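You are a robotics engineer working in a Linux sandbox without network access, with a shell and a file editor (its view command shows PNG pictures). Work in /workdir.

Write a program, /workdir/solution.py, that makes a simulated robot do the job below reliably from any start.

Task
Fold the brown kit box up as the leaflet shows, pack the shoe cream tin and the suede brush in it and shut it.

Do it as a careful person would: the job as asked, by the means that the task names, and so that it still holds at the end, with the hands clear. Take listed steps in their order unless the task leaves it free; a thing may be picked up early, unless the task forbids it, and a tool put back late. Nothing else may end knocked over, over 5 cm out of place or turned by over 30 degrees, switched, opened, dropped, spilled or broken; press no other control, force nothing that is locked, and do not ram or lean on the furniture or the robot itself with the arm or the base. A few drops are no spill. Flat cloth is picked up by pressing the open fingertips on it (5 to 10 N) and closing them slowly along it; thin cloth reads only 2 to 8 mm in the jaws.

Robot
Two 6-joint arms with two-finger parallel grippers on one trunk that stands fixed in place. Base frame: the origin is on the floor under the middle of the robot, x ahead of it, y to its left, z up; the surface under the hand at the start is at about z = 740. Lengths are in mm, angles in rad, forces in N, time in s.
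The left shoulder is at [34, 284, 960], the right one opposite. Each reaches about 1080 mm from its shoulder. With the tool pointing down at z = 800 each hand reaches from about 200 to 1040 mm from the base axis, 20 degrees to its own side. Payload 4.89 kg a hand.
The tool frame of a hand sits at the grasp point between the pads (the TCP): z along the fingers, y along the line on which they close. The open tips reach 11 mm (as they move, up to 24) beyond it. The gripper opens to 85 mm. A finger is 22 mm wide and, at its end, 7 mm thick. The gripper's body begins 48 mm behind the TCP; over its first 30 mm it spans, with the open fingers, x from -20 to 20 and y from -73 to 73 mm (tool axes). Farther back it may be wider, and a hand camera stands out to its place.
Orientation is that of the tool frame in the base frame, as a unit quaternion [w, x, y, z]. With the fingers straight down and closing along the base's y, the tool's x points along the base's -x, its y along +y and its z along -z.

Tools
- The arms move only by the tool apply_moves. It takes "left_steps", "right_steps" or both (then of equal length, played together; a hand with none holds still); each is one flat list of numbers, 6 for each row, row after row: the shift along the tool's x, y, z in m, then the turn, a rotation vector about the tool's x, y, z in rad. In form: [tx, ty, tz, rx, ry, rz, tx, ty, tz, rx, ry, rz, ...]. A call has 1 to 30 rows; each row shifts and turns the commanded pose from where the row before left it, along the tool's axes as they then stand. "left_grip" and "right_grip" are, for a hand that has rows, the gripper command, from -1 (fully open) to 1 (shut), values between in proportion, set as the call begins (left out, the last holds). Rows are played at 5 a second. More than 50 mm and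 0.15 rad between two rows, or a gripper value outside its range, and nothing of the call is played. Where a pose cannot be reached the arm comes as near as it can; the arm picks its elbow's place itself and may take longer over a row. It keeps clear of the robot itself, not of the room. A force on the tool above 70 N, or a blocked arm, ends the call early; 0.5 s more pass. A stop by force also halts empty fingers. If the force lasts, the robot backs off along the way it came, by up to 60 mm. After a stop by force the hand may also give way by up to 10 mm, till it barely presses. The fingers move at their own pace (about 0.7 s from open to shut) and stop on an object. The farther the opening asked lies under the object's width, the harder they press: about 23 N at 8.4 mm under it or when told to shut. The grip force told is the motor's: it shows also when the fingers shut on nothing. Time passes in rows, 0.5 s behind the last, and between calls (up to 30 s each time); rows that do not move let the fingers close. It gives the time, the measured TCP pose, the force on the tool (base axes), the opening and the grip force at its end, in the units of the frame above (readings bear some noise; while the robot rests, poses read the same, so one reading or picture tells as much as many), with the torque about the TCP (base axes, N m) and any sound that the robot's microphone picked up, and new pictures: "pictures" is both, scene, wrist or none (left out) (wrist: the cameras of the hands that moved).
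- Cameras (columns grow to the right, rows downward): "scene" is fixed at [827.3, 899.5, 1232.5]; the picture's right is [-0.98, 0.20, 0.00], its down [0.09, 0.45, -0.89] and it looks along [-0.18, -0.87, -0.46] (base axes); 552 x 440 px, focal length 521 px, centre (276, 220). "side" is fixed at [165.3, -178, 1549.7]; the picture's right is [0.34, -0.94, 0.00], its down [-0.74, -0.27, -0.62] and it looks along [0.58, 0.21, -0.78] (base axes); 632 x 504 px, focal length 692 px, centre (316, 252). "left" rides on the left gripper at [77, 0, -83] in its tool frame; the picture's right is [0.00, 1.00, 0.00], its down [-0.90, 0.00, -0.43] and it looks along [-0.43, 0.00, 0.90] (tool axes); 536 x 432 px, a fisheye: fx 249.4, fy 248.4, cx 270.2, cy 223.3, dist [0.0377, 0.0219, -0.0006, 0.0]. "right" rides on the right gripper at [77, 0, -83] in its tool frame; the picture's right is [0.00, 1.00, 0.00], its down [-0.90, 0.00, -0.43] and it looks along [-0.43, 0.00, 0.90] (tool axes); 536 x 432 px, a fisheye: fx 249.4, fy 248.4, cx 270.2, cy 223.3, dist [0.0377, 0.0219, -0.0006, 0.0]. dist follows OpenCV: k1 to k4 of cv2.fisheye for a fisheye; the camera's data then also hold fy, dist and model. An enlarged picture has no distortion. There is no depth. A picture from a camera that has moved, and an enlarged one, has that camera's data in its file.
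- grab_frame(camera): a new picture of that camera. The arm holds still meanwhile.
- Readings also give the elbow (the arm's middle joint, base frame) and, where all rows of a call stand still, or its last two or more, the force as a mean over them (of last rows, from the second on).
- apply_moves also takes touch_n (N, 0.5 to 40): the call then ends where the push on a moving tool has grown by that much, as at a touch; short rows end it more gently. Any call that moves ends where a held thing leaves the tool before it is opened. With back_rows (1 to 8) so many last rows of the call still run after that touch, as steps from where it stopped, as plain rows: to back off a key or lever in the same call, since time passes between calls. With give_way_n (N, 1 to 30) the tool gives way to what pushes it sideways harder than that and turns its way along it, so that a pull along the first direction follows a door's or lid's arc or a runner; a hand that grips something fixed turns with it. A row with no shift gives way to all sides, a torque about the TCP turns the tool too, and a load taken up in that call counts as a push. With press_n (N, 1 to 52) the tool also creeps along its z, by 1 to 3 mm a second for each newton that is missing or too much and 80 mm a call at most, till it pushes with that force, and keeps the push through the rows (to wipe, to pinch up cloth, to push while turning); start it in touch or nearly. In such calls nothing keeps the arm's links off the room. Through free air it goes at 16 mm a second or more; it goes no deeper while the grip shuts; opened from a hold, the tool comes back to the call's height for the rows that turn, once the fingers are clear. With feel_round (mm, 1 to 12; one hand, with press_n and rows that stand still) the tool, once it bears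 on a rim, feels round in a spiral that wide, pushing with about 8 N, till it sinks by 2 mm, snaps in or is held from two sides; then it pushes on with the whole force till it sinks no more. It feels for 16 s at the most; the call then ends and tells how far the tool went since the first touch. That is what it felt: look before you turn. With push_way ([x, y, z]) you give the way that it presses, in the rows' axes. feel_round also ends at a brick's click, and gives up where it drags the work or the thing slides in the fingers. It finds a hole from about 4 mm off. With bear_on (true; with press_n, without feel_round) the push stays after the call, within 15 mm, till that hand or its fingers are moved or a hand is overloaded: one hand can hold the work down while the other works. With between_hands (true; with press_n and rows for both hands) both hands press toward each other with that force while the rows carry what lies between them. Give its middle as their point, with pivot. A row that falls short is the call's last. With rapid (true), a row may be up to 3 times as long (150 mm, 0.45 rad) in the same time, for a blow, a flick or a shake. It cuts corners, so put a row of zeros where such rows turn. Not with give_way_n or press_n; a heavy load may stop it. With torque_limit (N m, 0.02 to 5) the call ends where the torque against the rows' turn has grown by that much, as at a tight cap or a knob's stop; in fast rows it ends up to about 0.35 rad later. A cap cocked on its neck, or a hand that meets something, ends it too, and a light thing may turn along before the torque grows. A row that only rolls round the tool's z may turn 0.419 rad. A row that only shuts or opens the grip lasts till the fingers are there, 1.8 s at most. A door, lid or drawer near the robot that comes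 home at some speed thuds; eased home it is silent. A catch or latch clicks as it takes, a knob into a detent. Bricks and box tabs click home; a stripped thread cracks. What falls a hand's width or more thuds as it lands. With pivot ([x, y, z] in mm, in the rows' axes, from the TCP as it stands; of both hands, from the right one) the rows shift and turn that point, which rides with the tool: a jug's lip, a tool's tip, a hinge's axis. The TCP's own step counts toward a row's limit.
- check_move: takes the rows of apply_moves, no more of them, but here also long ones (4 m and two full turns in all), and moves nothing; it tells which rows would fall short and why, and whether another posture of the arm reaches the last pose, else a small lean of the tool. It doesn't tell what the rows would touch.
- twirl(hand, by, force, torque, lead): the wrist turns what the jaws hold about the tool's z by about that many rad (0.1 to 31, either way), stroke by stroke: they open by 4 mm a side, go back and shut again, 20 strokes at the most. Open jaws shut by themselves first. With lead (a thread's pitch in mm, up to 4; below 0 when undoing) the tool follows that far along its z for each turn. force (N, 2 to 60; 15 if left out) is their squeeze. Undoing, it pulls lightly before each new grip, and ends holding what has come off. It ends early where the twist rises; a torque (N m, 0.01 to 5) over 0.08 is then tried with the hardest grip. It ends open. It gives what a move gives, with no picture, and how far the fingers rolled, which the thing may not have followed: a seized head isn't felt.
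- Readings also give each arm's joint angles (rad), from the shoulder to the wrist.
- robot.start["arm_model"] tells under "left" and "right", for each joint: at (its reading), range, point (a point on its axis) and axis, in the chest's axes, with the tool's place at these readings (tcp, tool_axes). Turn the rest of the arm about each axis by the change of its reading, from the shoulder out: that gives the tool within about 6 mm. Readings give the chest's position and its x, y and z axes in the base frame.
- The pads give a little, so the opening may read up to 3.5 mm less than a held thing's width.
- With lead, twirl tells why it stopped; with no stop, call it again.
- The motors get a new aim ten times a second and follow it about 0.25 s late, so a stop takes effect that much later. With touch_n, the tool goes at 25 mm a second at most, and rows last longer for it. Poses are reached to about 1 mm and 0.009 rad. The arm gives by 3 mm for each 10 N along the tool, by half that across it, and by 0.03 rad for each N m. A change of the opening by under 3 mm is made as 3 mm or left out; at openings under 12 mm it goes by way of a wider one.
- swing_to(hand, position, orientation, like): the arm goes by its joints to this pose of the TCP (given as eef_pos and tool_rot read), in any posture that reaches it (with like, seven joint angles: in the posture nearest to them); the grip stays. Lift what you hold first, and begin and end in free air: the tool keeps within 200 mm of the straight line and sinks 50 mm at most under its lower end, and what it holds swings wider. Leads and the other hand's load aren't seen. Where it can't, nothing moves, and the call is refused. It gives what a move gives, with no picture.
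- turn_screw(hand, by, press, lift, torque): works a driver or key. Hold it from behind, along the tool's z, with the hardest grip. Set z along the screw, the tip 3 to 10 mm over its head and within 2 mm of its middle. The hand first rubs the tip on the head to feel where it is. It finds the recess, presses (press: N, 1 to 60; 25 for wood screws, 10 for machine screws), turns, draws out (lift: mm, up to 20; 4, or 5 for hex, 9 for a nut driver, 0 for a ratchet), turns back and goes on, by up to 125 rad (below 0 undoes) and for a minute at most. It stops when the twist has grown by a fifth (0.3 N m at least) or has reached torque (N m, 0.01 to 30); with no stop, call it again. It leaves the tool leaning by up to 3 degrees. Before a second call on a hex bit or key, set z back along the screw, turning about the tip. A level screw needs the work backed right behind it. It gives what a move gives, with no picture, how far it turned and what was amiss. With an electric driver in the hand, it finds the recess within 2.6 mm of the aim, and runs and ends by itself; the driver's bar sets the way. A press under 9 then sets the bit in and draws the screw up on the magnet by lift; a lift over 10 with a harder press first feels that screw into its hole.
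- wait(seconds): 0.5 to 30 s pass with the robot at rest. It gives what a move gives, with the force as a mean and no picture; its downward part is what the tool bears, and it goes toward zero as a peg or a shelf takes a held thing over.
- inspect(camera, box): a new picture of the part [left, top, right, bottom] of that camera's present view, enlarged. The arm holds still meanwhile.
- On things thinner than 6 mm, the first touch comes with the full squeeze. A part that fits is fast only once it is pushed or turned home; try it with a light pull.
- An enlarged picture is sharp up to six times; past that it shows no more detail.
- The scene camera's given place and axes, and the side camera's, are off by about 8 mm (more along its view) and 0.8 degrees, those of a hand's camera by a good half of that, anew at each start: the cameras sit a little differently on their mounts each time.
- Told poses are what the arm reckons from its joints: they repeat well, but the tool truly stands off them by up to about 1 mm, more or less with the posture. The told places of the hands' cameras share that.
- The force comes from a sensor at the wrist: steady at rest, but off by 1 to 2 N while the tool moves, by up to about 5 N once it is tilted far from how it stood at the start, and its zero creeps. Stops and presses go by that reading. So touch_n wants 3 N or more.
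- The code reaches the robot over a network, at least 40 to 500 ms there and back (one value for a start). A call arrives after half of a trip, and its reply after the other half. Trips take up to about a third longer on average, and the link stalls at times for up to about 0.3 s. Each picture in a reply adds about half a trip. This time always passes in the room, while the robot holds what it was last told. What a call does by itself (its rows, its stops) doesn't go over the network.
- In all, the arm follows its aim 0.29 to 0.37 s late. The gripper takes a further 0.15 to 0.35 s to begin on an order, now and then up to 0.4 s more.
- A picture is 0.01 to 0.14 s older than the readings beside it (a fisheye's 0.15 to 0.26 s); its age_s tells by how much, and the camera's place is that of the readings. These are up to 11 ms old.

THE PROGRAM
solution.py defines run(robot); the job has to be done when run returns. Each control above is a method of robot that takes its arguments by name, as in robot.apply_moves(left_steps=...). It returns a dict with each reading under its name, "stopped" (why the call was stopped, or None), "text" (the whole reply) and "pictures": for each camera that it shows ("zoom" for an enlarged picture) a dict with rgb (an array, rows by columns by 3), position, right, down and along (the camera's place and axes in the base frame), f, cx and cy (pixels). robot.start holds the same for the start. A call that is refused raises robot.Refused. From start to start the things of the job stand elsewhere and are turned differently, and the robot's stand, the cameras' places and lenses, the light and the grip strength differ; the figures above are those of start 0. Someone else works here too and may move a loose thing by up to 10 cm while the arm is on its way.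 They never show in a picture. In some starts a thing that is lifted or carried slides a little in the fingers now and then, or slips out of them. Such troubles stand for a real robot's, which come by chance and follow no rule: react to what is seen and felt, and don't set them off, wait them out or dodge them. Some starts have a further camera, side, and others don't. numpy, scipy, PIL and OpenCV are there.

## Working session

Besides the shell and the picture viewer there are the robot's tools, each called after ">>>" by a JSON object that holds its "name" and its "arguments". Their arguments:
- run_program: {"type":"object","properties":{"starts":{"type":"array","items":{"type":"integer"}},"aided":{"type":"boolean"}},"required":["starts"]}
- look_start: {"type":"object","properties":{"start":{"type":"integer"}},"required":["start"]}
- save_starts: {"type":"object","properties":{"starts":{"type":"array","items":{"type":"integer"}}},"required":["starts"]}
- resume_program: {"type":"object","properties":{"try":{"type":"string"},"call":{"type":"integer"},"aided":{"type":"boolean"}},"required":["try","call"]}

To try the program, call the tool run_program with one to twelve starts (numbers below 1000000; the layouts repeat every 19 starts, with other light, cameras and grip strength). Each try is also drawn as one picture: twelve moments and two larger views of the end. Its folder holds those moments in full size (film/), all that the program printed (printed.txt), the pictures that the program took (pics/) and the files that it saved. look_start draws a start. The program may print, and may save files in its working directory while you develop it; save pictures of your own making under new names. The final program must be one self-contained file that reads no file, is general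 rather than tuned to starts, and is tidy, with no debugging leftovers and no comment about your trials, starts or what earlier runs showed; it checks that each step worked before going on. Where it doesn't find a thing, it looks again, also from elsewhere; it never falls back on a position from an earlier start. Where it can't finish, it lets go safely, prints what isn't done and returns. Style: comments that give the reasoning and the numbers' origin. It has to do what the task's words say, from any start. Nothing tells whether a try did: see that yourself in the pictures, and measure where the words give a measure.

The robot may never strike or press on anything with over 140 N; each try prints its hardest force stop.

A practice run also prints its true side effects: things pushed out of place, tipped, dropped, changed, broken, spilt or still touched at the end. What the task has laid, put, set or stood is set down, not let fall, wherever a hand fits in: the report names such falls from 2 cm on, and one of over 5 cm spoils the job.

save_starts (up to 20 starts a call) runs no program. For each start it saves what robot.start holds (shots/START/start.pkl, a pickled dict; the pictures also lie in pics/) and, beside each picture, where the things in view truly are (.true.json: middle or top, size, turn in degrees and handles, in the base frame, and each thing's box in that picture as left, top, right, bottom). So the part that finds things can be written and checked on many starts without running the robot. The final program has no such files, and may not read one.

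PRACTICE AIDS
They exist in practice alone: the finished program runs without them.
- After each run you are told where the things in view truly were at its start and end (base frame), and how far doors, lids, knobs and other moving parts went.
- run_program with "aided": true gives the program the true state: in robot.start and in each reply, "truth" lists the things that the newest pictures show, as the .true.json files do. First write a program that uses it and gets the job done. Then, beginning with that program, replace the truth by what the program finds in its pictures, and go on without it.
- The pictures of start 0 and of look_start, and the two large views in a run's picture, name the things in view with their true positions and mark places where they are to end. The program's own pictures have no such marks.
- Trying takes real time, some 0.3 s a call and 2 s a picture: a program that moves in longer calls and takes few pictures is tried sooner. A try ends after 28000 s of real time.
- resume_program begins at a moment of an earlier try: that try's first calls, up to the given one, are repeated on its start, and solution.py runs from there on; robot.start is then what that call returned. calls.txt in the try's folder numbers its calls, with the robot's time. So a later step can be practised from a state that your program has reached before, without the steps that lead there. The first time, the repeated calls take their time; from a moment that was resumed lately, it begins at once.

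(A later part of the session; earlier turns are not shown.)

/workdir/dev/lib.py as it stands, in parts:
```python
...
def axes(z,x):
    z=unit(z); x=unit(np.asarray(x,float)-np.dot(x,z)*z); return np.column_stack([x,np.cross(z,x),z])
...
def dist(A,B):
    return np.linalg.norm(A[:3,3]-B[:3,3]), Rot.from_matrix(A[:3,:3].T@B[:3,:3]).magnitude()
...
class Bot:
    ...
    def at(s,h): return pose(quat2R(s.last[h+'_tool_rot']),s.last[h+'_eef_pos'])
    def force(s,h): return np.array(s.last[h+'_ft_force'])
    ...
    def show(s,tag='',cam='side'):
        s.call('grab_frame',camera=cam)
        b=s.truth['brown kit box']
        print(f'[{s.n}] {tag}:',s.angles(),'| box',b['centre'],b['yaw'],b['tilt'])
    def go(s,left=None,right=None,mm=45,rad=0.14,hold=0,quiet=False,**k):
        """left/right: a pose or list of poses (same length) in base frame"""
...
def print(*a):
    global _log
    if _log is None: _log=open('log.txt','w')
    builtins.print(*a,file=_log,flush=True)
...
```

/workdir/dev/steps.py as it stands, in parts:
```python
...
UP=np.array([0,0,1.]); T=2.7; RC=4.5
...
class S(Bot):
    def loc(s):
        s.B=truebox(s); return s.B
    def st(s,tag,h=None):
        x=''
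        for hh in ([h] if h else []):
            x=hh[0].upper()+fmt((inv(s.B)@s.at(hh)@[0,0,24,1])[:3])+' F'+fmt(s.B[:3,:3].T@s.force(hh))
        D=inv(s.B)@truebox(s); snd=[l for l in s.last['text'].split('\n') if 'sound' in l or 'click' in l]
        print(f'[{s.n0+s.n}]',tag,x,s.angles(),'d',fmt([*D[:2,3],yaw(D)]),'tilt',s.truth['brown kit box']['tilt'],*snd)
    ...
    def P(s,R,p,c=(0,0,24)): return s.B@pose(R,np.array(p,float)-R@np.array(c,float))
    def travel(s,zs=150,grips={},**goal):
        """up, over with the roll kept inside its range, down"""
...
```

View /workdir/tmp/a.png

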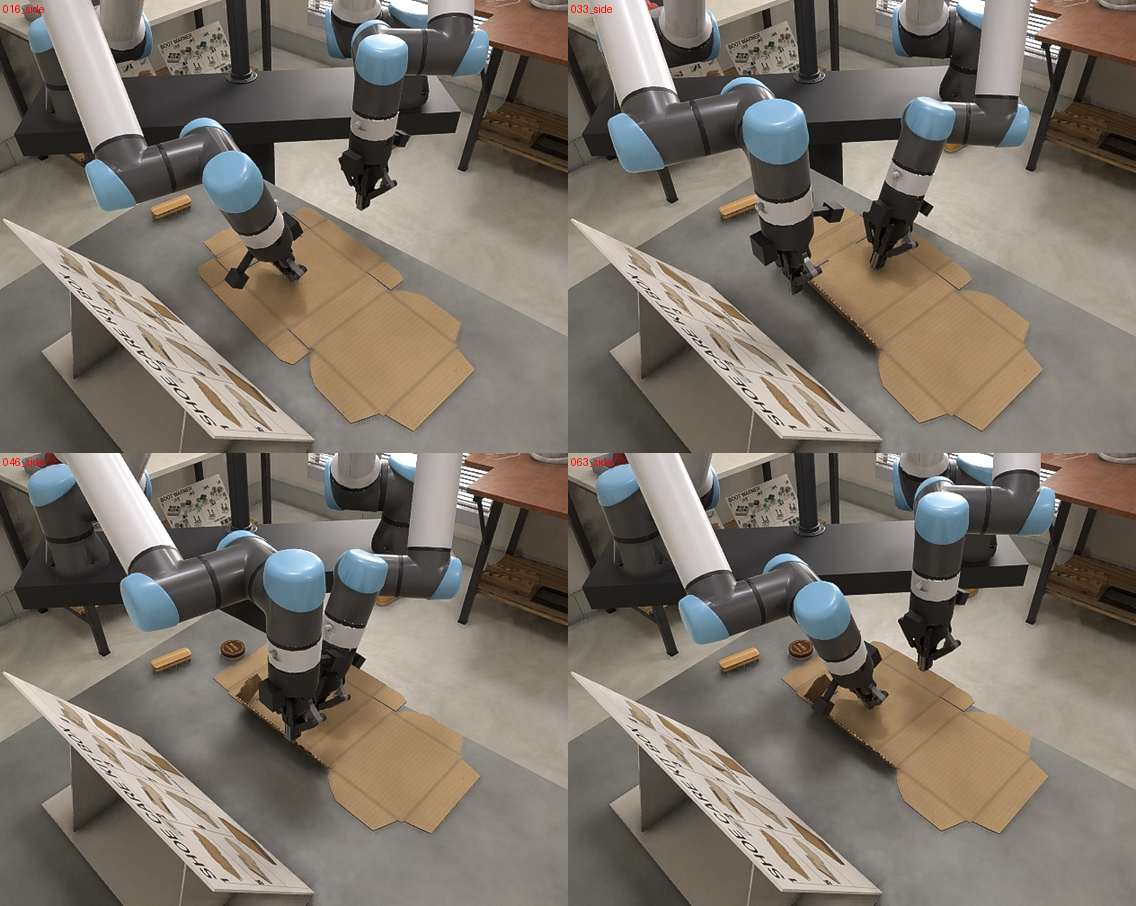

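```bash
cd /workdir; ls; ls runs; cat dev/lib.py
```

```text
dev
pics
runs
shots
solution.py
start0
tmp
002_start0
003_start0
004_start0
005_start0
006_start0
007_start0
008_start0
009_start6
010_start6
011_start6
import numpy as np, json, pickle
from scipy.spatial.transform import Rotation as Rot
np.set_printoptions(precision=1, suppress=True, linewidth=200)
def unit(v): v=np.asarray(v,float); return v/np.linalg.norm(v)
def pose(R=np.eye(3),p=(0,0,0)):
    T=np.eye(4); T[:3,:3]=R; T[:3,3]=p; return T
def rot(axis,deg): return Rot.from_rotvec(unit(axis)*np.radians(deg)).as_matrix()
def inv(T): return pose(T[:3,:3].T,-T[:3,:3].T@T[:3,3])
def quat2R(q): return Rot.from_quat([q[1],q[2],q[3],q[0]]).as_matrix()
def R2quat(R): q=Rot.from_matrix(R).as_quat(); return [q[3],q[0],q[1],q[2]]
def axes(z,x):
    z=unit(z); x=unit(np.asarray(x,float)-np.dot(x,z)*z); return np.column_stack([x,np.cross(z,x),z])
def between(A,B,s):
    r=Rot.from_matrix(A[:3,:3].T@B[:3,:3]).as_rotvec()
    return pose(A[:3,:3]@Rot.from_rotvec(r*s).as_matrix(),A[:3,3]+(B[:3,3]-A[:3,3])*s)
def dist(A,B):
    return np.linalg.norm(A[:3,3]-B[:3,3]), Rot.from_matrix(A[:3,:3].T@B[:3,:3]).magnitude()
def row(A,B):
    D=inv(A)@B
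    return list(D[:3,3]/1000)+list(Rot.from_matrix(D[:3,:3]).as_rotvec())
SHORT={'left side':'LS','right side':'RS','left front ear':'LFE','right front ear':'RFE','left back ear':'LBE','right back ear':'RBE','front wall':'FW','wall top':'WT','inner wall':'IW','back wall':'BW','lid':'LID','lid flap':'FLAP','left lid wing':'LW','right lid wing':'RW'}
class Bot:
    def __init__(s,robot):
        s.r=robot; s.last=dict(robot.start); s.truth={}
        s.note(robot.start)
        s.cmd={h:s.at(h) for h in('left','right')}
        s.n=0
    def note(s,r):
        s.last.update(r)
        s.fresh=set()
        for t in r.get('truth') or []:
            s.truth[t['name']]=t; s.fresh.add(t['name'])
        return r
    def call(s,name,**k):
        s.n+=1
        return s.note(getattr(s.r,name)(**k))
    def at(s,h): return pose(quat2R(s.last[h+'_tool_rot']),s.last[h+'_eef_pos'])
    def force(s,h): return np.array(s.last[h+'_ft_force'])
    def box(s):
        T=s.truth; b=T['brown kit box']; a=np.radians(b['yaw'])
        return pose(rot([0,0,1],np.degrees(a)),[b['centre'][0],b['centre'][1],740])
    def angles(s):
        return ' '.join(f"{SHORT[n[14:]]}={t['now']:.0f}" for n,t in sorted(s.truth.items()) if 'now' in t and n in s.fresh and abs(t['now'])>0.6)
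    def show(s,tag='',cam='side'):
        s.call('grab_frame',camera=cam)
        b=s.truth['brown kit box']
        print(f'[{s.n}] {tag}:',s.angles(),'| box',b['centre'],b['yaw'],b['tilt'])
    def go(s,left=None,right=None,mm=45,rad=0.14,hold=0,quiet=False,**k):
        """left/right: a pose or list of poses (same length) in base frame"""
        P={h:([p] if isinstance(p,np.ndarray) else list(p)) for h,p in(('left',left),('right',right)) if p is not None}
        cur={h:s.cmd[h] for h in P}; rows={h:[] for h in P}
        for i in range(len(next(iter(P.values())))):
            n=1
            for h in P:
                d,a=dist(cur[h],P[h][i]); n=max(n,int(np.ceil(d/mm-1e-6)),int(np.ceil(a/rad-1e-6)))
            for h in P:
                A=cur[h]
                for j in range(1,n+1):
                    B=between(A,P[h][i],j/n); rows[h].append(row(cur[h],B)); cur[h]=B
        for h in P: rows[h]+=[[0]*6]*hold
        N=len(next(iter(rows.values())))
        for i in range(0,N,30):
            r=s.call('apply_moves',**{h+'_steps':[float(x) for rw in rows[h][i:i+30] for x in rw] for h in P},**k)
            if r['stopped']: 
                break
        for h in P:
            s.cmd[h]=s.at(h) if (r['stopped'] or 'press_n' in k) else cur[h]
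            d,a=dist(s.at(h),cur[h])
            if (not quiet and (d>4 or a>0.04)) or r['stopped'] or s.extra(r): print(f'   [{s.n}] {h} off {d:.1f}mm {a:.3f}rad ', (r['stopped'] or '')[:70], s.extra(r))
        return r
    def extra(s,r):
        return ' | '.join(l for l in r['text'].split('\n') if not l.startswith(('left_','right_','chest','time_s','stopped in')) and 'joints allow' not in l)
import builtins
_log=None
def print(*a):
    global _log
    if _log is None: _log=open('log.txt','w')
    builtins.print(*a,file=_log,flush=True)
TIP=24.
def tip(R,p): return pose(R,np.array(p,float)-R[:,2]*TIP)

def fmt(v): return '('+','.join(f'{x:.1f}' for x in v)+')'
def project(c,P):
    d=np.asarray(P,float)-c['position']; x=d@c['right']; y=d@c['down']; z=d@c['along']
    if c.get('model')=='fisheye':
        r=np.hypot(x,y)+1e-9; t=np.arctan2(r,z); k=c['dist']; td=t*(1+k[0]*t**2+k[1]*t**4+k[2]*t**6+k[3]*t**8)
        return np.stack([c['cx']+c['f']*td*x/r,c['cy']+c['fy']*td*y/r],-1)
    return np.stack([c['cx']+c['f']*x/z,c['cy']+c['f']*y/z],-1)
def zoom(b,cam,P,mm):
    c=b.r.start['pictures'].get(cam) or b.cams[cam]
    u,v=project(c,P); h=mm*c['f']/((np.asarray(P)-c['position'])@c['along'])
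    H,W=c['rgb'].shape[:2]
    return b.call('inspect',camera=cam,box=[int(max(0,u-h)),int(max(0,v-h*0.8)),int(min(W,u+h)),int(min(H,v+h*0.8))])
PIV={'left side':(-96.5,0),'right side':(96.5,0),'front wall':(0,-81.7),'back wall':(0,81.7)}
def truebox(b):
    T=b.truth; P=[(0,0)]; Q=[T['brown kit box']['centre'][:2]]
    for n,p in PIV.items():
        if 'brown kit box '+n in b.fresh: P.append(p); Q.append(T['brown kit box '+n]['pivot'][:2])
    P=np.array(P,float); Q=np.array(Q,float); p=P-P.mean(0); q=Q-Q.mean(0)
    a=np.arctan2((p[:,0]*q[:,1]-p[:,1]*q[:,0]).sum(),(p*q).sum()) if len(P)>2 else np.radians(T['brown kit box']['yaw'])
    R=rot([0,0,1],np.degrees(a)); return pose(R,[*(Q.mean(0)-R[:2,:2]@P.mean(0)),740])
def yaw(B): return np.degrees(np.arctan2(B[1,0],B[0,0]))
```

```bash
cd /workdir; cat dev/steps.py; cat solution.py; ls dev tmp start0 start0/pics
```

```text
from lib import *
UP=np.array([0,0,1.]); T=2.7; RC=4.5
X=np.array([1.,0,0]); Y=np.array([0,1.,0])
SH={'left':np.array([60,420.]),'right':np.array([60,-420.])}
def rollof(h,Tp):
    """angle of the camera side about the vertical, from the direction to the own shoulder"""
    z=Tp[:3,2]; ax=np.cross(z,-UP); s=np.linalg.norm(ax)
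    Rl=Rot.from_rotvec(ax/s*np.arctan2(s,-z[2])).as_matrix() if s>1e-9 else np.eye(3)
    x=Rl@Tp[:3,0]; d=SH[h]-Tp[:2,3]
    return (np.degrees(np.arctan2(x[1],x[0])-np.arctan2(d[1],d[0]))+180)%360-180
class S(Bot):
    def loc(s):
        s.B=truebox(s); return s.B
    def st(s,tag,h=None):
        x=''
        for hh in ([h] if h else []):
            x=hh[0].upper()+fmt((inv(s.B)@s.at(hh)@[0,0,24,1])[:3])+' F'+fmt(s.B[:3,:3].T@s.force(hh))
        D=inv(s.B)@truebox(s); snd=[l for l in s.last['text'].split('\n') if 'sound' in l or 'click' in l]
        print(f'[{s.n0+s.n}]',tag,x,s.angles(),'d',fmt([*D[:2,3],yaw(D)]),'tilt',s.truth['brown kit box']['tilt'],*snd)
    n0=0
    def P(s,R,p,c=(0,0,24)): return s.B@pose(R,np.array(p,float)-R@np.array(c,float))
    def travel(s,zs=150,grips={},**goal):
        """up, over with the roll kept inside its range, down"""
        paths={}
        for h,G in goal.items():
            A=s.cmd[h].copy(); z=740+zs+24
            A1=A.copy(); A1[2,3]=max(A[2,3],z); G1=G.copy(); G1[2,3]=max(G[2,3],z)
            r0,r1=rollof(h,A1),rollof(h,G1); mid=[]
            for f in (1/3,2/3):
                M=between(A1,G1,f); zz=unit(A1[:3,2]*(1-f)+G1[:3,2]*f); M[:3,:3]=axes(zz,[1,0.01,0])
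                M[:3,:3]=M[:3,:3]@rot([0,0,1],-(r0+(r1-r0)*f-rollof(h,M))); mid.append(M)
            paths[h]=[A1,*mid,G1,G]
        return s.go(**paths,**{h+'_grip':g for h,g in grips.items()},hold=1)
    def hold(s,h,p,lean,cam,N=30):
        R=axes(-unit(UP+np.tan(np.radians(22))*np.array(lean,float)),cam)
        c=(np.sign(-R[2,0])*6.5,0,19.5)
        return R,np.array([*p,T+RC]),c,N
    def press(s,h,H):
        R,p,c,N=H
        s.go(**{h:s.P(R,p+[0,0,2],c)},hold=1)
        s.go(**{h:s.P(R,p-[0,0,0.3*N],c)},mm=4,hold=1); s.st('hold',h)
    def go(s,*a,**k):
        return Bot.go(s,*a,quiet=True,**k)
def setup(s,w,Wp,hh,H,grip=1):
    s.travel(grips={w:grip,hh:1},**{w:Wp,hh:s.P(H[0],H[1]+[0,0,20],H[2])})
    s.press(hh,H)
def lifter(s,w,o,u,L,cam):
    R=axes(-UP,cam); c=np.array([-6.5*np.sign(R[:,0]@u),0,19.5])
    return lambda r,z: s.P(R,o+u*r+UP*z,c)
def frictionlift(s,w,Q,L,a1=27,a2=45,ov=4.5,rest=7):
    s.go(**{w:[Q(L+RC+7,60),Q(L+RC+7,RC+3)]})
    s.go(**{w:Q(L+RC+7,RC-1.5)},mm=3,hold=1)
    dz=s.at(w)[2,3]-Q(0,RC)[2,3]; z=RC+dz+0.2
    arc=lambda a,a0,ov:Q(L*np.cos(np.radians(a))+RC-ov,z+L*(np.sin(np.radians(a))-np.sin(np.radians(a0))))
    s.go(**{w:[Q(L+RC+6,z),Q(L+RC+2,z)]+[arc(a,0,ov) for a in (0,0,*np.linspace(0,a1,8)[1:])]},mm=5,hold=1); s.st(f'pass1 dz={dz:.1f}',w)
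    s.go(**{w:[Q(L+RC+7,z+L*np.sin(np.radians(a1))),Q(L+RC+7,z+4),Q(L+RC+6,z)]},mm=15,hold=1); s.st('off',w)
    s.go(**{w:[arc(a,rest,ov-1) for a in np.linspace(rest,a2,8)]},mm=6,hold=1); s.st('pass2',w)
def around(Q,a,rho):
    t=np.radians(a); n=RC+T/2
    return Q(rho*np.cos(t)+n*np.sin(t),T/2+rho*np.sin(t)-n*np.cos(t))
def side(s,sg,top=137):
    w,hh=('left','right') if sg<0 else ('right','left'); u=sg*X
    s.loc(); Q=lifter(s,w,u*96.5,u,51.3,u if sg<0 else -u)
    setup(s,w,Q(62,100),hh,s.hold(hh,(-sg*25,0),-u,-u if sg>0 else -u))
    s.loc(); frictionlift(s,w,Q,51.3)
    s.go(**{w:[around(Q,a,r) for a,r in((55,46),(65,43),*[(a,42) for a in np.linspace(80,top,6)])]},mm=8,hold=3); s.st('over',w)
    s.go(**{w:[around(Q,a,42) for a in (120,100,80,60)]+[Q(55,45),Q(55,80)]},mm=15,hold=1); s.st('rest',w)
def ear(s,w,sx,sy,top=160):
    R=axes(-UP,-X if sx<0 else -X)
    def Q(a,z=12,rho=38):
        t=np.radians(a); d=np.array([-sx*np.sin(t),sy*np.cos(t),0]); n=np.array([sx*np.cos(t),sy*np.sin(t),0])
        return s.P(R,np.array([sx*(96.5+3),sy*78.2,z])+d*rho+n*13.5)
    s.travel(zs=70,**{w:Q(-28,70)})
    s.go(**{w:[Q(-28)]+[Q(a) for a in np.linspace(-10,90,8)]},mm=12,hold=1); s.st('ear90',w)
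    s.go(**{w:[Q(a) for a in np.linspace(100,top,6)]},mm=10,hold=3); s.st('eartop',w)
    s.go(**{w:[Q(top-15),Q(top-15,70)]},mm=15,hold=1); s.st('earrest',w)
import sys; sys.path.insert(0,'/workdir/dev')
from steps import *
def run(robot):
    s=S(robot)
    side(s,-1); s.show()
    side(s,1); s.show()
    s.loc()
    for sy in (-1,1): ear(s,'right',1,sy)
    s.show()
    s.loc(); setup(s,'left',s.P(axes(-UP,-X),(-130,-110,100)),'right',s.hold('right',(25,0),X,X)); s.loc()
    for sy in (-1,1): ear(s,'left',-1,sy)
    s.show()
dev:
__pycache__
lib.py
mont.py
steps.py

start0:
pics

start0/pics:
000_left.json
000_left.png
000_right.json
000_right.png
000_scene.json
000_scene.png
000_side.json
000_side.png

tmp:
a.png
b.png
geo.py
r003.png
r007.png
rect.py
scenes0.png
scenes1.png
```

View /workdir/start0/pics/000_side.png

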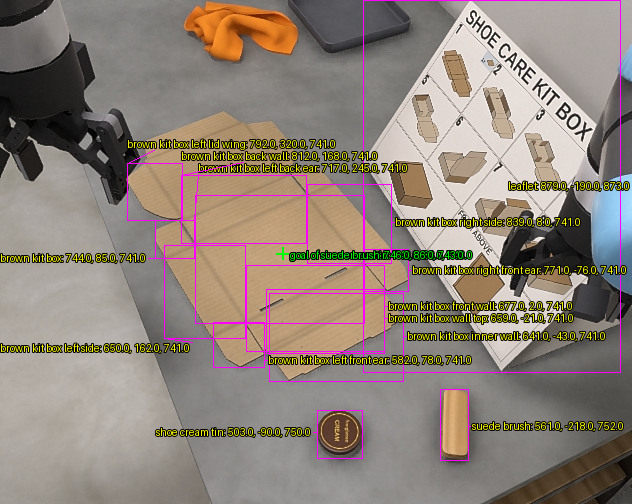

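View /workdir/start0/pics/000_scene.png

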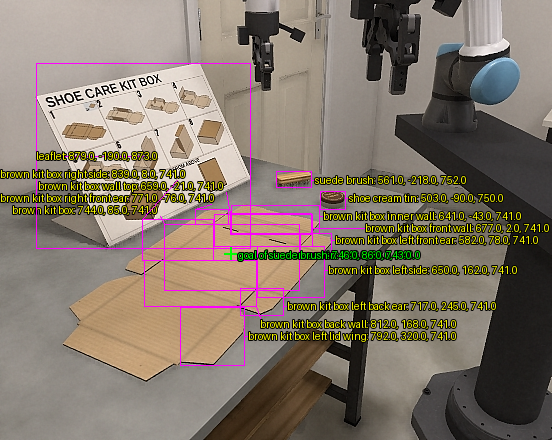

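```bash
cd /workdir; ls runs/011_start6 runs/011_start6/film runs/011_start6/pics; cat runs/011_start6/log.txt; ls pics shots/6/pics; python3 -c "
import json
for t in json.load(open('shots/6/pics/000_scene.true.json')): print(t)
"
```

```text
runs/011_start6:
calls.txt
film
film.png
log.txt
pics
printed.txt
solution.py

runs/011_start6/film:
00_0s.png
01_12s.png
02_18s.png
03_31s.png
04_44s.png
05_57s.png
06_65s.png
07_78s.png
08_90s.png
09_106s.png
10_113s.png
11_129s.png

runs/011_start6/pics:
000_left.json
000_left.png
000_right.json
000_right.png
000_scene.json
000_scene.png
000_side.json
000_side.png
016_side.json
016_side.png
033_side.json
033_side.png
046_side.json
046_side.png
063_side.json
063_side.png
[3] hold R(17.4,0.1,6.1) F(-1.4,-5.8,19.8)  d (0.0,0.3,0.0) tilt 0
[6] pass1 dz=0.1 L(-149.5,-0.4,23.6) F(-0.2,0.2,-0.4)  d (0.9,0.9,0.1) tilt 0
[7] off L(-165.5,0.5,0.3) F(-0.0,-0.4,0.2)  d (0.9,0.9,0.1) tilt 0
[8] pass2 L(-140.9,-0.2,30.2) F(-0.2,0.2,-0.5)  d (2.1,0.9,0.1) tilt 0
[9] over L(-77.2,0.2,30.1) F(-0.8,0.7,0.1)  d (2.0,1.1,0.2) tilt 0
[10] rest L(-158.4,-0.1,75.7) F(0.6,-0.0,-0.3)  d (2.0,1.1,0.2) tilt 0
[11] :  | box [622.0, 87.0, 741.0] -55.0 0
[15] hold L(-17.3,0.6,6.6) F(-0.6,-4.6,23.9)  d (0.0,0.0,0.0) tilt 0
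[18] pass1 dz=-0.7 R(149.0,-0.3,23.1) F(0.3,-0.3,-0.7)  d (-0.2,0.1,0.0) tilt 0
[19] off R(165.0,-0.3,0.2) F(0.0,-0.5,-0.3)  d (-0.0,0.3,0.0) tilt 0
[20] pass2 R(146.5,-0.1,32.9) F(12.8,-1.7,5.1) RS=40 d (-0.5,0.3,0.0) tilt 0
[21] over R(78.3,-0.1,31.7) F(3.1,-0.5,3.3) RBE=-1 RFE=-1 RS=135 d (-0.4,0.5,0.0) tilt 0
[22] rest R(158.1,-0.7,76.1) F(-0.0,-0.4,-0.5) RBE=-1 RFE=-1 RS=72 d (-0.4,0.5,0.0) tilt 0
[23] : RBE=-1 RFE=-1 RS=72 | box [623.0, 88.0, 741.0] -55.0 0
[25] ear90 R(61.7,-92.3,13.2) F(0.4,-1.1,0.2) RBE=-1 RFE=91 RS=90 d (-1.2,1.4,-0.3) tilt 0
[26] eartop R(74.1,-47.6,12.8) F(-0.6,-0.5,0.3) RBE=-1 RFE=159 RS=67 d (-1.1,1.2,-0.4) tilt 0
[27] earrest R(66.8,-55.4,70.5) F(-0.0,-0.2,-0.6) RBE=-1 RFE=85 RS=65 d (-1.1,1.2,-0.4) tilt 0
   [29] right off 71.4mm 0.018rad  stopped in row 9 (left hand): the force on the tool passed its limit a stops so far: 1, the hardest at 70 N
[29] ear90 R(129.5,113.8,18.9) F(0.1,-0.8,-0.5) RBE=-2 RFE=85 RS=44 d (-16.1,-5.5,9.0) tilt 0
   [30] right off 0.8mm 0.004rad   stops so far: 1, the hardest at 70 N
[30] eartop R(74.3,46.7,12.5) F(-0.2,0.0,0.0) RFE=84 RS=64 d (-57.7,-38.1,4.4) tilt 0
   [31] right off 1.2mm 0.004rad   stops so far: 1, the hardest at 70 N
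[31] earrest R(67.0,54.1,71.0) F(0.2,-0.5,-0.4) RFE=84 RS=64 d (-57.8,-38.3,4.2) tilt 0
[32] : RFE=84 RS=64 | box [558.0, 113.0, 741.0] -50.0 0
   [34] left off 9.9mm 0.009rad   stops so far: 1, the hardest at 70 N
   [34] right off 1.5mm 0.003rad   stops so far: 1, the hardest at 70 N
   [35] right off 1.5mm 0.003rad   stops so far: 1, the hardest at 70 N
   [36] right off 9.6mm 0.003rad   stops so far: 1, the hardest at 70 N
[36] hold R(17.9,-0.1,6.1) F(-2.1,-5.7,18.6) RFE=84 RS=64 d (0.1,0.2,0.1) tilt 0
   [37] left off 9.9mm 0.009rad   stops so far: 1, the hardest at 70 N
   [38] left off 9.6mm 0.007rad   stops so far: 1, the hardest at 70 N
[38] ear90 L(-62.7,-91.8,21.5) F(-0.2,0.1,0.9) RFE=84 RS=64 d (0.0,0.0,-0.0) tilt 0
   [39] left off 9.7mm 0.009rad   stops so far: 1, the hardest at 70 N
[39] eartop L(-75.3,-46.6,21.6) F(0.3,-0.3,0.4) RFE=84 RS=64 d (0.0,0.0,-0.0) tilt 0
   [40] left off 9.7mm 0.009rad   stops so far: 1, the hardest at 70 N
[40] earrest L(-67.7,-55.0,79.7) F(0.2,0.2,0.0) RFE=84 RS=64 d (0.0,0.0,-0.0) tilt 0
   [41] left off 11.1mm 0.008rad   stops so far: 1, the hardest at 70 N
   [42] left off 10.5mm 0.008rad   stops so far: 1, the hardest at 70 N
[42] ear90 L(-62.9,91.7,22.4) F(-0.2,0.4,0.2) RFE=84 RS=64 d (0.1,0.2,0.1) tilt 0
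   [43] left off 10.5mm 0.008rad   stops so far: 1, the hardest at 70 N
[43] eartop L(-75.3,47.2,22.4) F(0.5,0.3,0.7) RFE=84 RS=64 d (-0.0,0.3,-0.0) tilt 0
   [44] left off 10.5mm 0.007rad   stops so far: 1, the hardest at 70 N
[44] earrest L(-67.6,54.9,80.5) F(0.1,0.1,-0.2) RFE=84 RS=64 d (-0.2,0.7,0.1) tilt 0
[45] : RFE=84 RS=64 | box [559.0, 114.0, 741.0] -50.0 0
pics:

shots/6/pics:
000_left.json
000_left.png
000_left.true.json
000_right.json
000_right.png
000_right.true.json
000_scene.json
000_scene.png
000_scene.true.json
000_side.json
000_side.png
000_side.true.json
time_s
things
```

```bash
cd /workdir; python3 - <<'E'
import json,glob
for n in range(19):
    T=json.load(open(f'shots/{n}/pics/000_scene.true.json'))['things']
    d={t['name']:t for t in T}
    print(n,[ (k[:14],d[k].get('size')) for k in ('brown kit box','shoe cream tin','suede brush') if k in d])
print(d['brown kit box']); print([t for t in T if 'side' in t['name']][0])
E
python3 - <<'E'
import re
s=open('/workdir/dev/lib.py').read()
s=s.replace("""'time_s','stopped in'))""","""'time_s','stopped in','stops so far'))""")
s=s.replace("""            d,a=dist(s.at(h),cur[h])
""","""            if sync and np.linalg.norm(s.force(h))<2.5: s.cmd[h]=s.at(h)
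            d,a=dist(s.at(h),cur[h])
""").replace("quiet=False,**k","quiet=False,sync=False,**k")
open('/workdir/dev/lib.py','w').write(s)
s=open('/workdir/dev/steps.py').read()
s=s.replace("for h,g in grips.items()},hold=1)","for h,g in grips.items()},hold=2,sync=True)")
s=s.replace("for hh in ([h] if h else []):\n            x=","for hh in (['left','right'] if h=='both' else [h] if h else []):\n            x+=' '+")
open('/workdir/dev/steps.py','w').write(s)
E
cat > solution.py <<'E'
import sys; sys.path.insert(0,'/workdir/dev')
from steps import *
def run(robot):
    s=S(robot); s.loc(); L=51.2
    R={'left':axes(-UP,-X),'right':axes(-UP,X)}; sg={'left':-1,'right':1}; dz={'left':0,'right':0}
    def Q(r,z): return {h:s.P(R[h],(sg[h]*(96.5+r+11),15,z+dz[h])) for h in R}
    def path(pts): return {h:[Q(*p)[h] for p in pts] for h in R}
    s.travel(grips=dict(left=1,right=1),**Q(L+8,30))
    s.go(**Q(L+8,3),hold=2,sync=True)
    s.go(**Q(L+8,-1.5),mm=3,hold=2); s.st('table','both')
    for h in R: dz[h]=s.at(h)[2,3]-24-740
    z0=0.4
    s.go(**path([(L+8,z0),(L+2,z0)]),mm=4,hold=2); s.st('near','both')
    for ov in (0,1.5,3):
        s.go(**Q(L-ov,z0),mm=2,hold=2); s.st(f'ov {ov}','both')
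    for a,ov in ((3,3),(6,4),(10,5),(15,5),(20,5),(30,4),(45,3),(60,1)):
        t=np.radians(a)
        s.go(**Q(L*np.cos(t)+1.35*np.sin(t)-ov,z0+L*np.sin(t)*(1 if a<30 else 0.8)),mm=2,hold=2); s.st(f'a {a}','both')
    s.show()
    def ar(a,rho=42):
        t=np.radians(a); n=RC+T/2
        return rho*np.cos(t)+n*np.sin(t)-RC, T/2+rho*np.sin(t)-n*np.cos(t)-RC
    for a in (75,90,110,125,135):
        s.go(**Q(*ar(a)),mm=5,hold=2); s.st(f'a {a}','both')
    s.show()
    s.go(**path([ar(a) for a in (120,100,80,60)]+[(45,45),(45,80)]),mm=15,hold=2); s.st('rest','both')
    s.show()
E
```

```text
0 [('brown kit box', [193.0, 163.0, 3.0]), ('shoe cream tin', [54.0, 54.0, 21.0]), ('suede brush', [85.0, 30.0, 24.0])]
1 [('brown kit box', [193.0, 163.0, 3.0]), ('shoe cream tin', [54.0, 54.0, 21.0]), ('suede brush', [85.0, 30.0, 24.0])]
2 [('brown kit box', [193.0, 163.0, 3.0]), ('shoe cream tin', [54.0, 54.0, 21.0]), ('suede brush', [85.0, 30.0, 24.0])]
3 [('brown kit box', [193.0, 163.0, 3.0]), ('shoe cream tin', [54.0, 54.0, 21.0]), ('suede brush', [85.0, 30.0, 24.0])]
4 [('brown kit box', [193.0, 163.0, 3.0]), ('shoe cream tin', [54.0, 54.0, 21.0]), ('suede brush', [85.0, 30.0, 24.0])]
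5 [('brown kit box', [193.0, 163.0, 3.0]), ('shoe cream tin', [54.0, 54.0, 21.0]), ('suede brush', [85.0, 30.0, 24.0])]
6 [('brown kit box', [193.0, 163.0, 3.0]), ('shoe cream tin', [54.0, 54.0, 21.0]), ('suede brush', [85.0, 30.0, 24.0])]
7 [('brown kit box', [193.0, 163.0, 3.0]), ('shoe cream tin', [54.0, 54.0, 21.0]), ('suede brush', [85.0, 30.0, 24.0])]
8 [('brown kit box', [193.0, 163.0, 3.0]), ('shoe cream tin', [54.0, 54.0, 21.0]), ('suede brush', [85.0, 30.0, 24.0])]
9 [('brown kit box', [193.0, 163.0, 3.0]), ('shoe cream tin', [54.0, 54.0, 21.0]), ('suede brush', [85.0, 30.0, 24.0])]
10 [('brown kit box', [193.0, 163.0, 3.0]), ('shoe cream tin', [54.0, 54.0, 21.0]), ('suede brush', [85.0, 30.0, 24.0])]
11 [('brown kit box', [193.0, 163.0, 3.0]), ('shoe cream tin', [54.0, 54.0, 21.0]), ('suede brush', [85.0, 30.0, 24.0])]
12 [('brown kit box', [193.0, 163.0, 3.0]), ('shoe cream tin', [54.0, 54.0, 21.0]), ('suede brush', [85.0, 30.0, 24.0])]
13 [('brown kit box', [193.0, 163.0, 3.0]), ('shoe cream tin', [54.0, 54.0, 21.0]), ('suede brush', [85.0, 30.0, 24.0])]
14 [('brown kit box', [193.0, 163.0, 3.0]), ('shoe cream tin', [54.0, 54.0, 21.0]), ('suede brush', [85.0, 30.0, 24.0])]
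15 [('brown kit box', [193.0, 163.0, 3.0]), ('shoe cream tin', [54.0, 54.0, 21.0]), ('suede brush', [85.0, 30.0, 24.0])]
16 [('brown kit box', [193.0, 163.0, 3.0]), ('shoe cream tin', [54.0, 54.0, 21.0]), ('suede brush', [85.0, 30.0, 24.0])]
17 [('brown kit box', [193.0, 163.0, 3.0]), ('shoe cream tin', [54.0, 54.0, 21.0]), ('suede brush', [85.0, 30.0, 24.0])]
18 [('brown kit box', [193.0, 163.0, 3.0]), ('shoe cream tin', [54.0, 54.0, 21.0]), ('suede brush', [85.0, 30.0, 24.0])]
{'name': 'brown kit box', 'centre': [480.0, 155.0, 741.0], 'size': [193.0, 163.0, 3.0], 'yaw': 31.0, 'tilt': 0, 'foot_top_z': [740.0, 743.0], 'box': [178, 268, 330, 340]}
{'name': 'brown kit box inside', 'top': [479.0, 157.0, 743.0], 'size': [166.0, 126.0], 'yaw': 31.0}
```

>>> {"name": "run_program", "arguments": {"starts": [6], "aided": true}}

```text
start 6: the program ran to its end; ended at 52 s after 24 calls; force stops 0; side effects: none; picture: runs/012_start6/film.png
truly, at the start (base frame, mm): brown kit box middle [620.0, 88.0, 741.0], turned -55.0 degrees; shoe cream tin middle [395.0, -33.0, 750.0], turned -147.0 degrees; brown kit box inside top [622.0, 89.0, 743.0], turned -55.0 degrees; suede brush middle [420.0, -164.0, 752.0], turned -61.0 degrees; brown kit box left lid wing middle [730.0, 302.0, 741.0], turned to 0.0 degrees (shut 90.0, open 0.0); brown kit box left back ear middle [638.0, 250.0, 741.0], turned to 0.0 degrees (shut 90.0, open 0.0); brown kit box lid middle [792.0, 209.0, 741.0], turned to 0.0 degrees (shut 90.0, open 0.0); brown kit box lid flap middle [872.0, 265.0, 741.0], turned to 0.0 degrees (shut 90.0, open 0.0); brown kit box back wall middle [708.0, 150.0, 741.0], turned to -0.0 degrees (shut 90.0, open 0.0); brown kit box left side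 middle [550.0, 188.0, 741.0], turned to 0.0 degrees (shut 90.0, open 0.0); brown kit box right front ear middle [603.0, -73.0, 741.0], turned to -0.0 degrees (shut 90.0, open 0.0); brown kit box right lid wing middle [859.0, 119.0, 741.0], turned to 0.0 degrees (shut 90.0, open 0.0); leaflet middle [843.0, -138.0, 873.0], turned -138.0 degrees; brown kit box right back ear middle [778.0, 50.0, 741.0], turned to 0.0 degrees (shut 90.0, open 0.0); brown kit box inner wall middle [486.0, -6.0, 741.0], turned to -0.0 degrees (shut 90.0, open 0.0); brown kit box wall top middle [509.0, 10.0, 741.0], turned to -0.0 degrees (shut 90.0, open 0.0)
truly, at the end (base frame, mm): brown kit box middle [579.0, 142.0, 741.0], turned -57.0 degrees; shoe cream tin middle [395.0, -33.0, 750.0], turned -147.0 degrees; brown kit box inside top [581.0, 143.0, 743.0], turned -57.0 degrees; suede brush middle [420.0, -164.0, 752.0], turned -61.0 degrees; brown kit box left side middle [523.0, 228.0, 766.0], turned to 76.5 degrees (shut 90.0, open 0.0); brown kit box left back ear middle [613.0, 287.0, 766.0], turned to -1.4 degrees (shut 90.0, open 0.0); brown kit box right side middle [636.0, 54.0, 766.0], turned to 71.0 degrees (shut 90.0, open 0.0); brown kit box left front ear middle [433.0, 170.0, 766.0], turned to -1.4 degrees (shut 90.0, open 0.0); leaflet middle [843.0, -138.0, 873.0], turned -138.0 degrees; brown kit box right back ear middle [726.0, 112.0, 766.0], turned to -0.0 degrees (shut 90.0, open 0.0); brown kit box back wall middle [669.0, 201.0, 741.0], turned to 0.0 degrees (shut 90.0, open 0.0); brown kit box front wall middle [489.0, 84.0, 742.0], turned to 0.0 degrees (shut 90.0, open 0.0); brown kit box right front ear middle [546.0, -4.0, 766.0], turned to -0.0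 degrees (shut 90.0, open 0.0); brown kit box wall top middle [465.0, 68.0, 742.0], turned to -0.0 degrees (shut 90.0, open 0.0); brown kit box inner wall middle [441.0, 53.0, 742.0], turned to -0.0 degrees (shut 90.0, open 0.0); brown kit box left lid wing middle [697.0, 351.0, 742.0], turned to 0.0 degrees (shut 90.0, open 0.0)
truly, parts that move: brown kit box left lid wing turns from 90 (shut) to 0 (open) degrees: 0 at the start, 0 to 0 on the way, 0 at the end; brown kit box left back ear turns from 90 (shut) to 0 (open) degrees: 0 at the start, -7.7 to 0 on the way, -1.4 at the end; brown kit box lid turns from 90 (shut) to 0 (open) degrees: 0 at the start, 0 to 0 on the way, 0 at the end; brown kit box lid flap turns from 90 (shut) to 0 (open) degrees: 0 at the start, 0 to 0 on the way, 0 at the end; brown kit box back wall turns from 90 (shut) to 0 (open) degrees: -0 at the start, -1.3 to 0.2 on the way, 0 at the end; brown kit box left side turns from 90 (shut) to 0 (open) degrees: 0 at the start, 0 to 140.4 on the way, 76.5 at the end; brown kit box right front ear turns from 90 (shut) to 0 (open) degrees: -0 at the start, -0 to -0 on the way, -0 at the end; brown kit box right lid wing turns from 90 (shut) to 0 (open) degrees: 0 at the start, 0 to 0.3 on the way, 0.3 at the end
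```

```bash
cd /workdir; cat runs/012*/log.txt
```

```text
[3] table  L(-166.7,15.2,0.1) F(-1.0,-0.3,4.0) R(166.7,15.4,-0.9) F(-1.3,0.3,1.6)  d (0.0,0.3,0.0) tilt 0
[4] near  L(-159.8,15.0,0.0) F(-0.1,0.2,0.3) R(160.5,15.1,-0.7) F(0.5,0.6,-0.4)  d (0.0,0.3,0.0) tilt 0
[5] ov 0  L(-158.5,15.0,0.0) F(0.4,-0.1,0.0) R(159.1,15.3,-0.9) F(0.4,-0.1,0.1)  d (0.0,0.3,0.0) tilt 0
[6] ov 1.5  L(-158.1,15.0,0.1) F(-2.7,0.1,1.1) R(158.8,15.2,-0.9) F(3.7,0.0,-0.1)  d (0.2,0.2,0.2) tilt 0
[7] ov 3  L(-158.0,14.8,0.1) F(-8.0,0.0,2.4) R(158.9,15.2,-0.7) F(7.8,0.0,-0.2)  d (0.3,0.4,0.2) tilt 0
[8] a 3  L(-158.1,15.0,2.7) F(-7.1,-0.4,-0.2) R(158.7,15.4,1.7) F(7.3,-0.2,-0.5)  d (0.3,0.4,0.2) tilt 0
[9] a 6  L(-158.0,14.9,4.9) F(-10.5,-0.2,-0.4) R(158.5,15.7,4.9) F(10.0,0.0,-0.4) BW=-1 d (0.3,0.4,0.2) tilt 0
[10] a 10  L(-157.8,14.5,8.4) F(-14.0,0.0,-0.3) R(158.9,15.6,8.4) F(14.0,0.1,-0.9) BW=-1 LS=1 d (0.3,0.4,0.2) tilt 0
[11] a 15  L(-158.1,14.7,12.3) F(-15.9,0.1,-0.5) R(158.5,15.4,12.5) F(15.9,-0.6,-0.4) BW=-1 LS=2 RS=1 d (0.1,0.5,0.3) tilt 0
[12] a 20  L(-157.2,14.2,16.2) F(-18.2,0.0,-0.5) R(158.7,15.0,17.2) F(18.2,0.1,-0.5) BW=-1 LS=7 RS=5 d (0.3,0.1,0.3) tilt 1
[13] a 30  L(-152.8,14.8,20.3) F(-14.5,-0.1,0.3) R(155.2,15.7,21.5) F(15.3,-1.0,2.3) LS=23 RS=26 d (1.6,0.4,0.2) tilt 0
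[14] a 45  L(-147.0,14.7,31.3) F(-15.3,-0.2,5.7) R(148.3,15.6,32.5) F(15.8,-1.7,7.5) LS=37 RS=40 d (1.4,0.6,0.3) tilt 0
[15] a 60  L(-137.2,14.8,41.1) F(-15.3,-0.8,13.4) R(138.5,15.8,41.5) F(13.6,-1.6,12.1) LS=52 RS=56 d (1.4,0.6,0.3) tilt 0
[16] : LS=52 RS=56 | box [621.0, 87.0, 741.0] -55.0 0
[17] a 75  L(-122.0,15.0,48.7) F(-14.5,-2.9,32.3) R(124.4,15.7,48.5) F(11.9,-5.4,24.4) LS=72 RS=73 d (1.5,0.7,0.3) tilt 0
[18] a 90  L(-108.0,15.1,51.6) F(-4.7,-2.4,28.4) R(109.7,16.0,50.9) F(3.4,-4.9,24.1) LS=89 RS=90 d (1.5,0.7,0.3) tilt 0
[19] a 110  L(-90.8,15.2,49.1) F(3.7,-2.6,23.0) R(91.9,15.8,47.8) F(-3.8,-4.2,19.7) LS=108 RS=111 d (1.4,0.8,0.4) tilt 0
[20] a 125  L(-79.6,15.2,44.4) F(8.5,-1.9,19.0) R(80.4,15.5,42.0) F(-7.0,-2.2,15.6) LS=122 RS=126 d (1.4,0.8,0.4) tilt 0
[21] a 135  L(-77.0,15.0,34.9) F(-2.7,-0.9,9.3) R(78.5,15.2,30.1) F(3.5,0.3,1.8) LBE=-6 LFE=-6 LS=140 RS=127 d (-8.6,0.2,0.0) tilt 0
[22] : LBE=-8 LFE=-8 LS=140 RS=127 | box [615.0, 95.0, 741.0] -55.0 0
[23] rest  L(-152.6,15.0,80.5) F(0.1,0.4,-0.3) R(152.2,15.3,79.3) F(0.1,0.0,-0.5) LBE=-1 LFE=-1 LS=76 RS=71 d (-67.7,-2.3,-2.0) tilt 0
[24] : LBE=-1 LFE=-1 LS=76 RS=71 | box [579.0, 142.0, 741.0] -57.0 0
```

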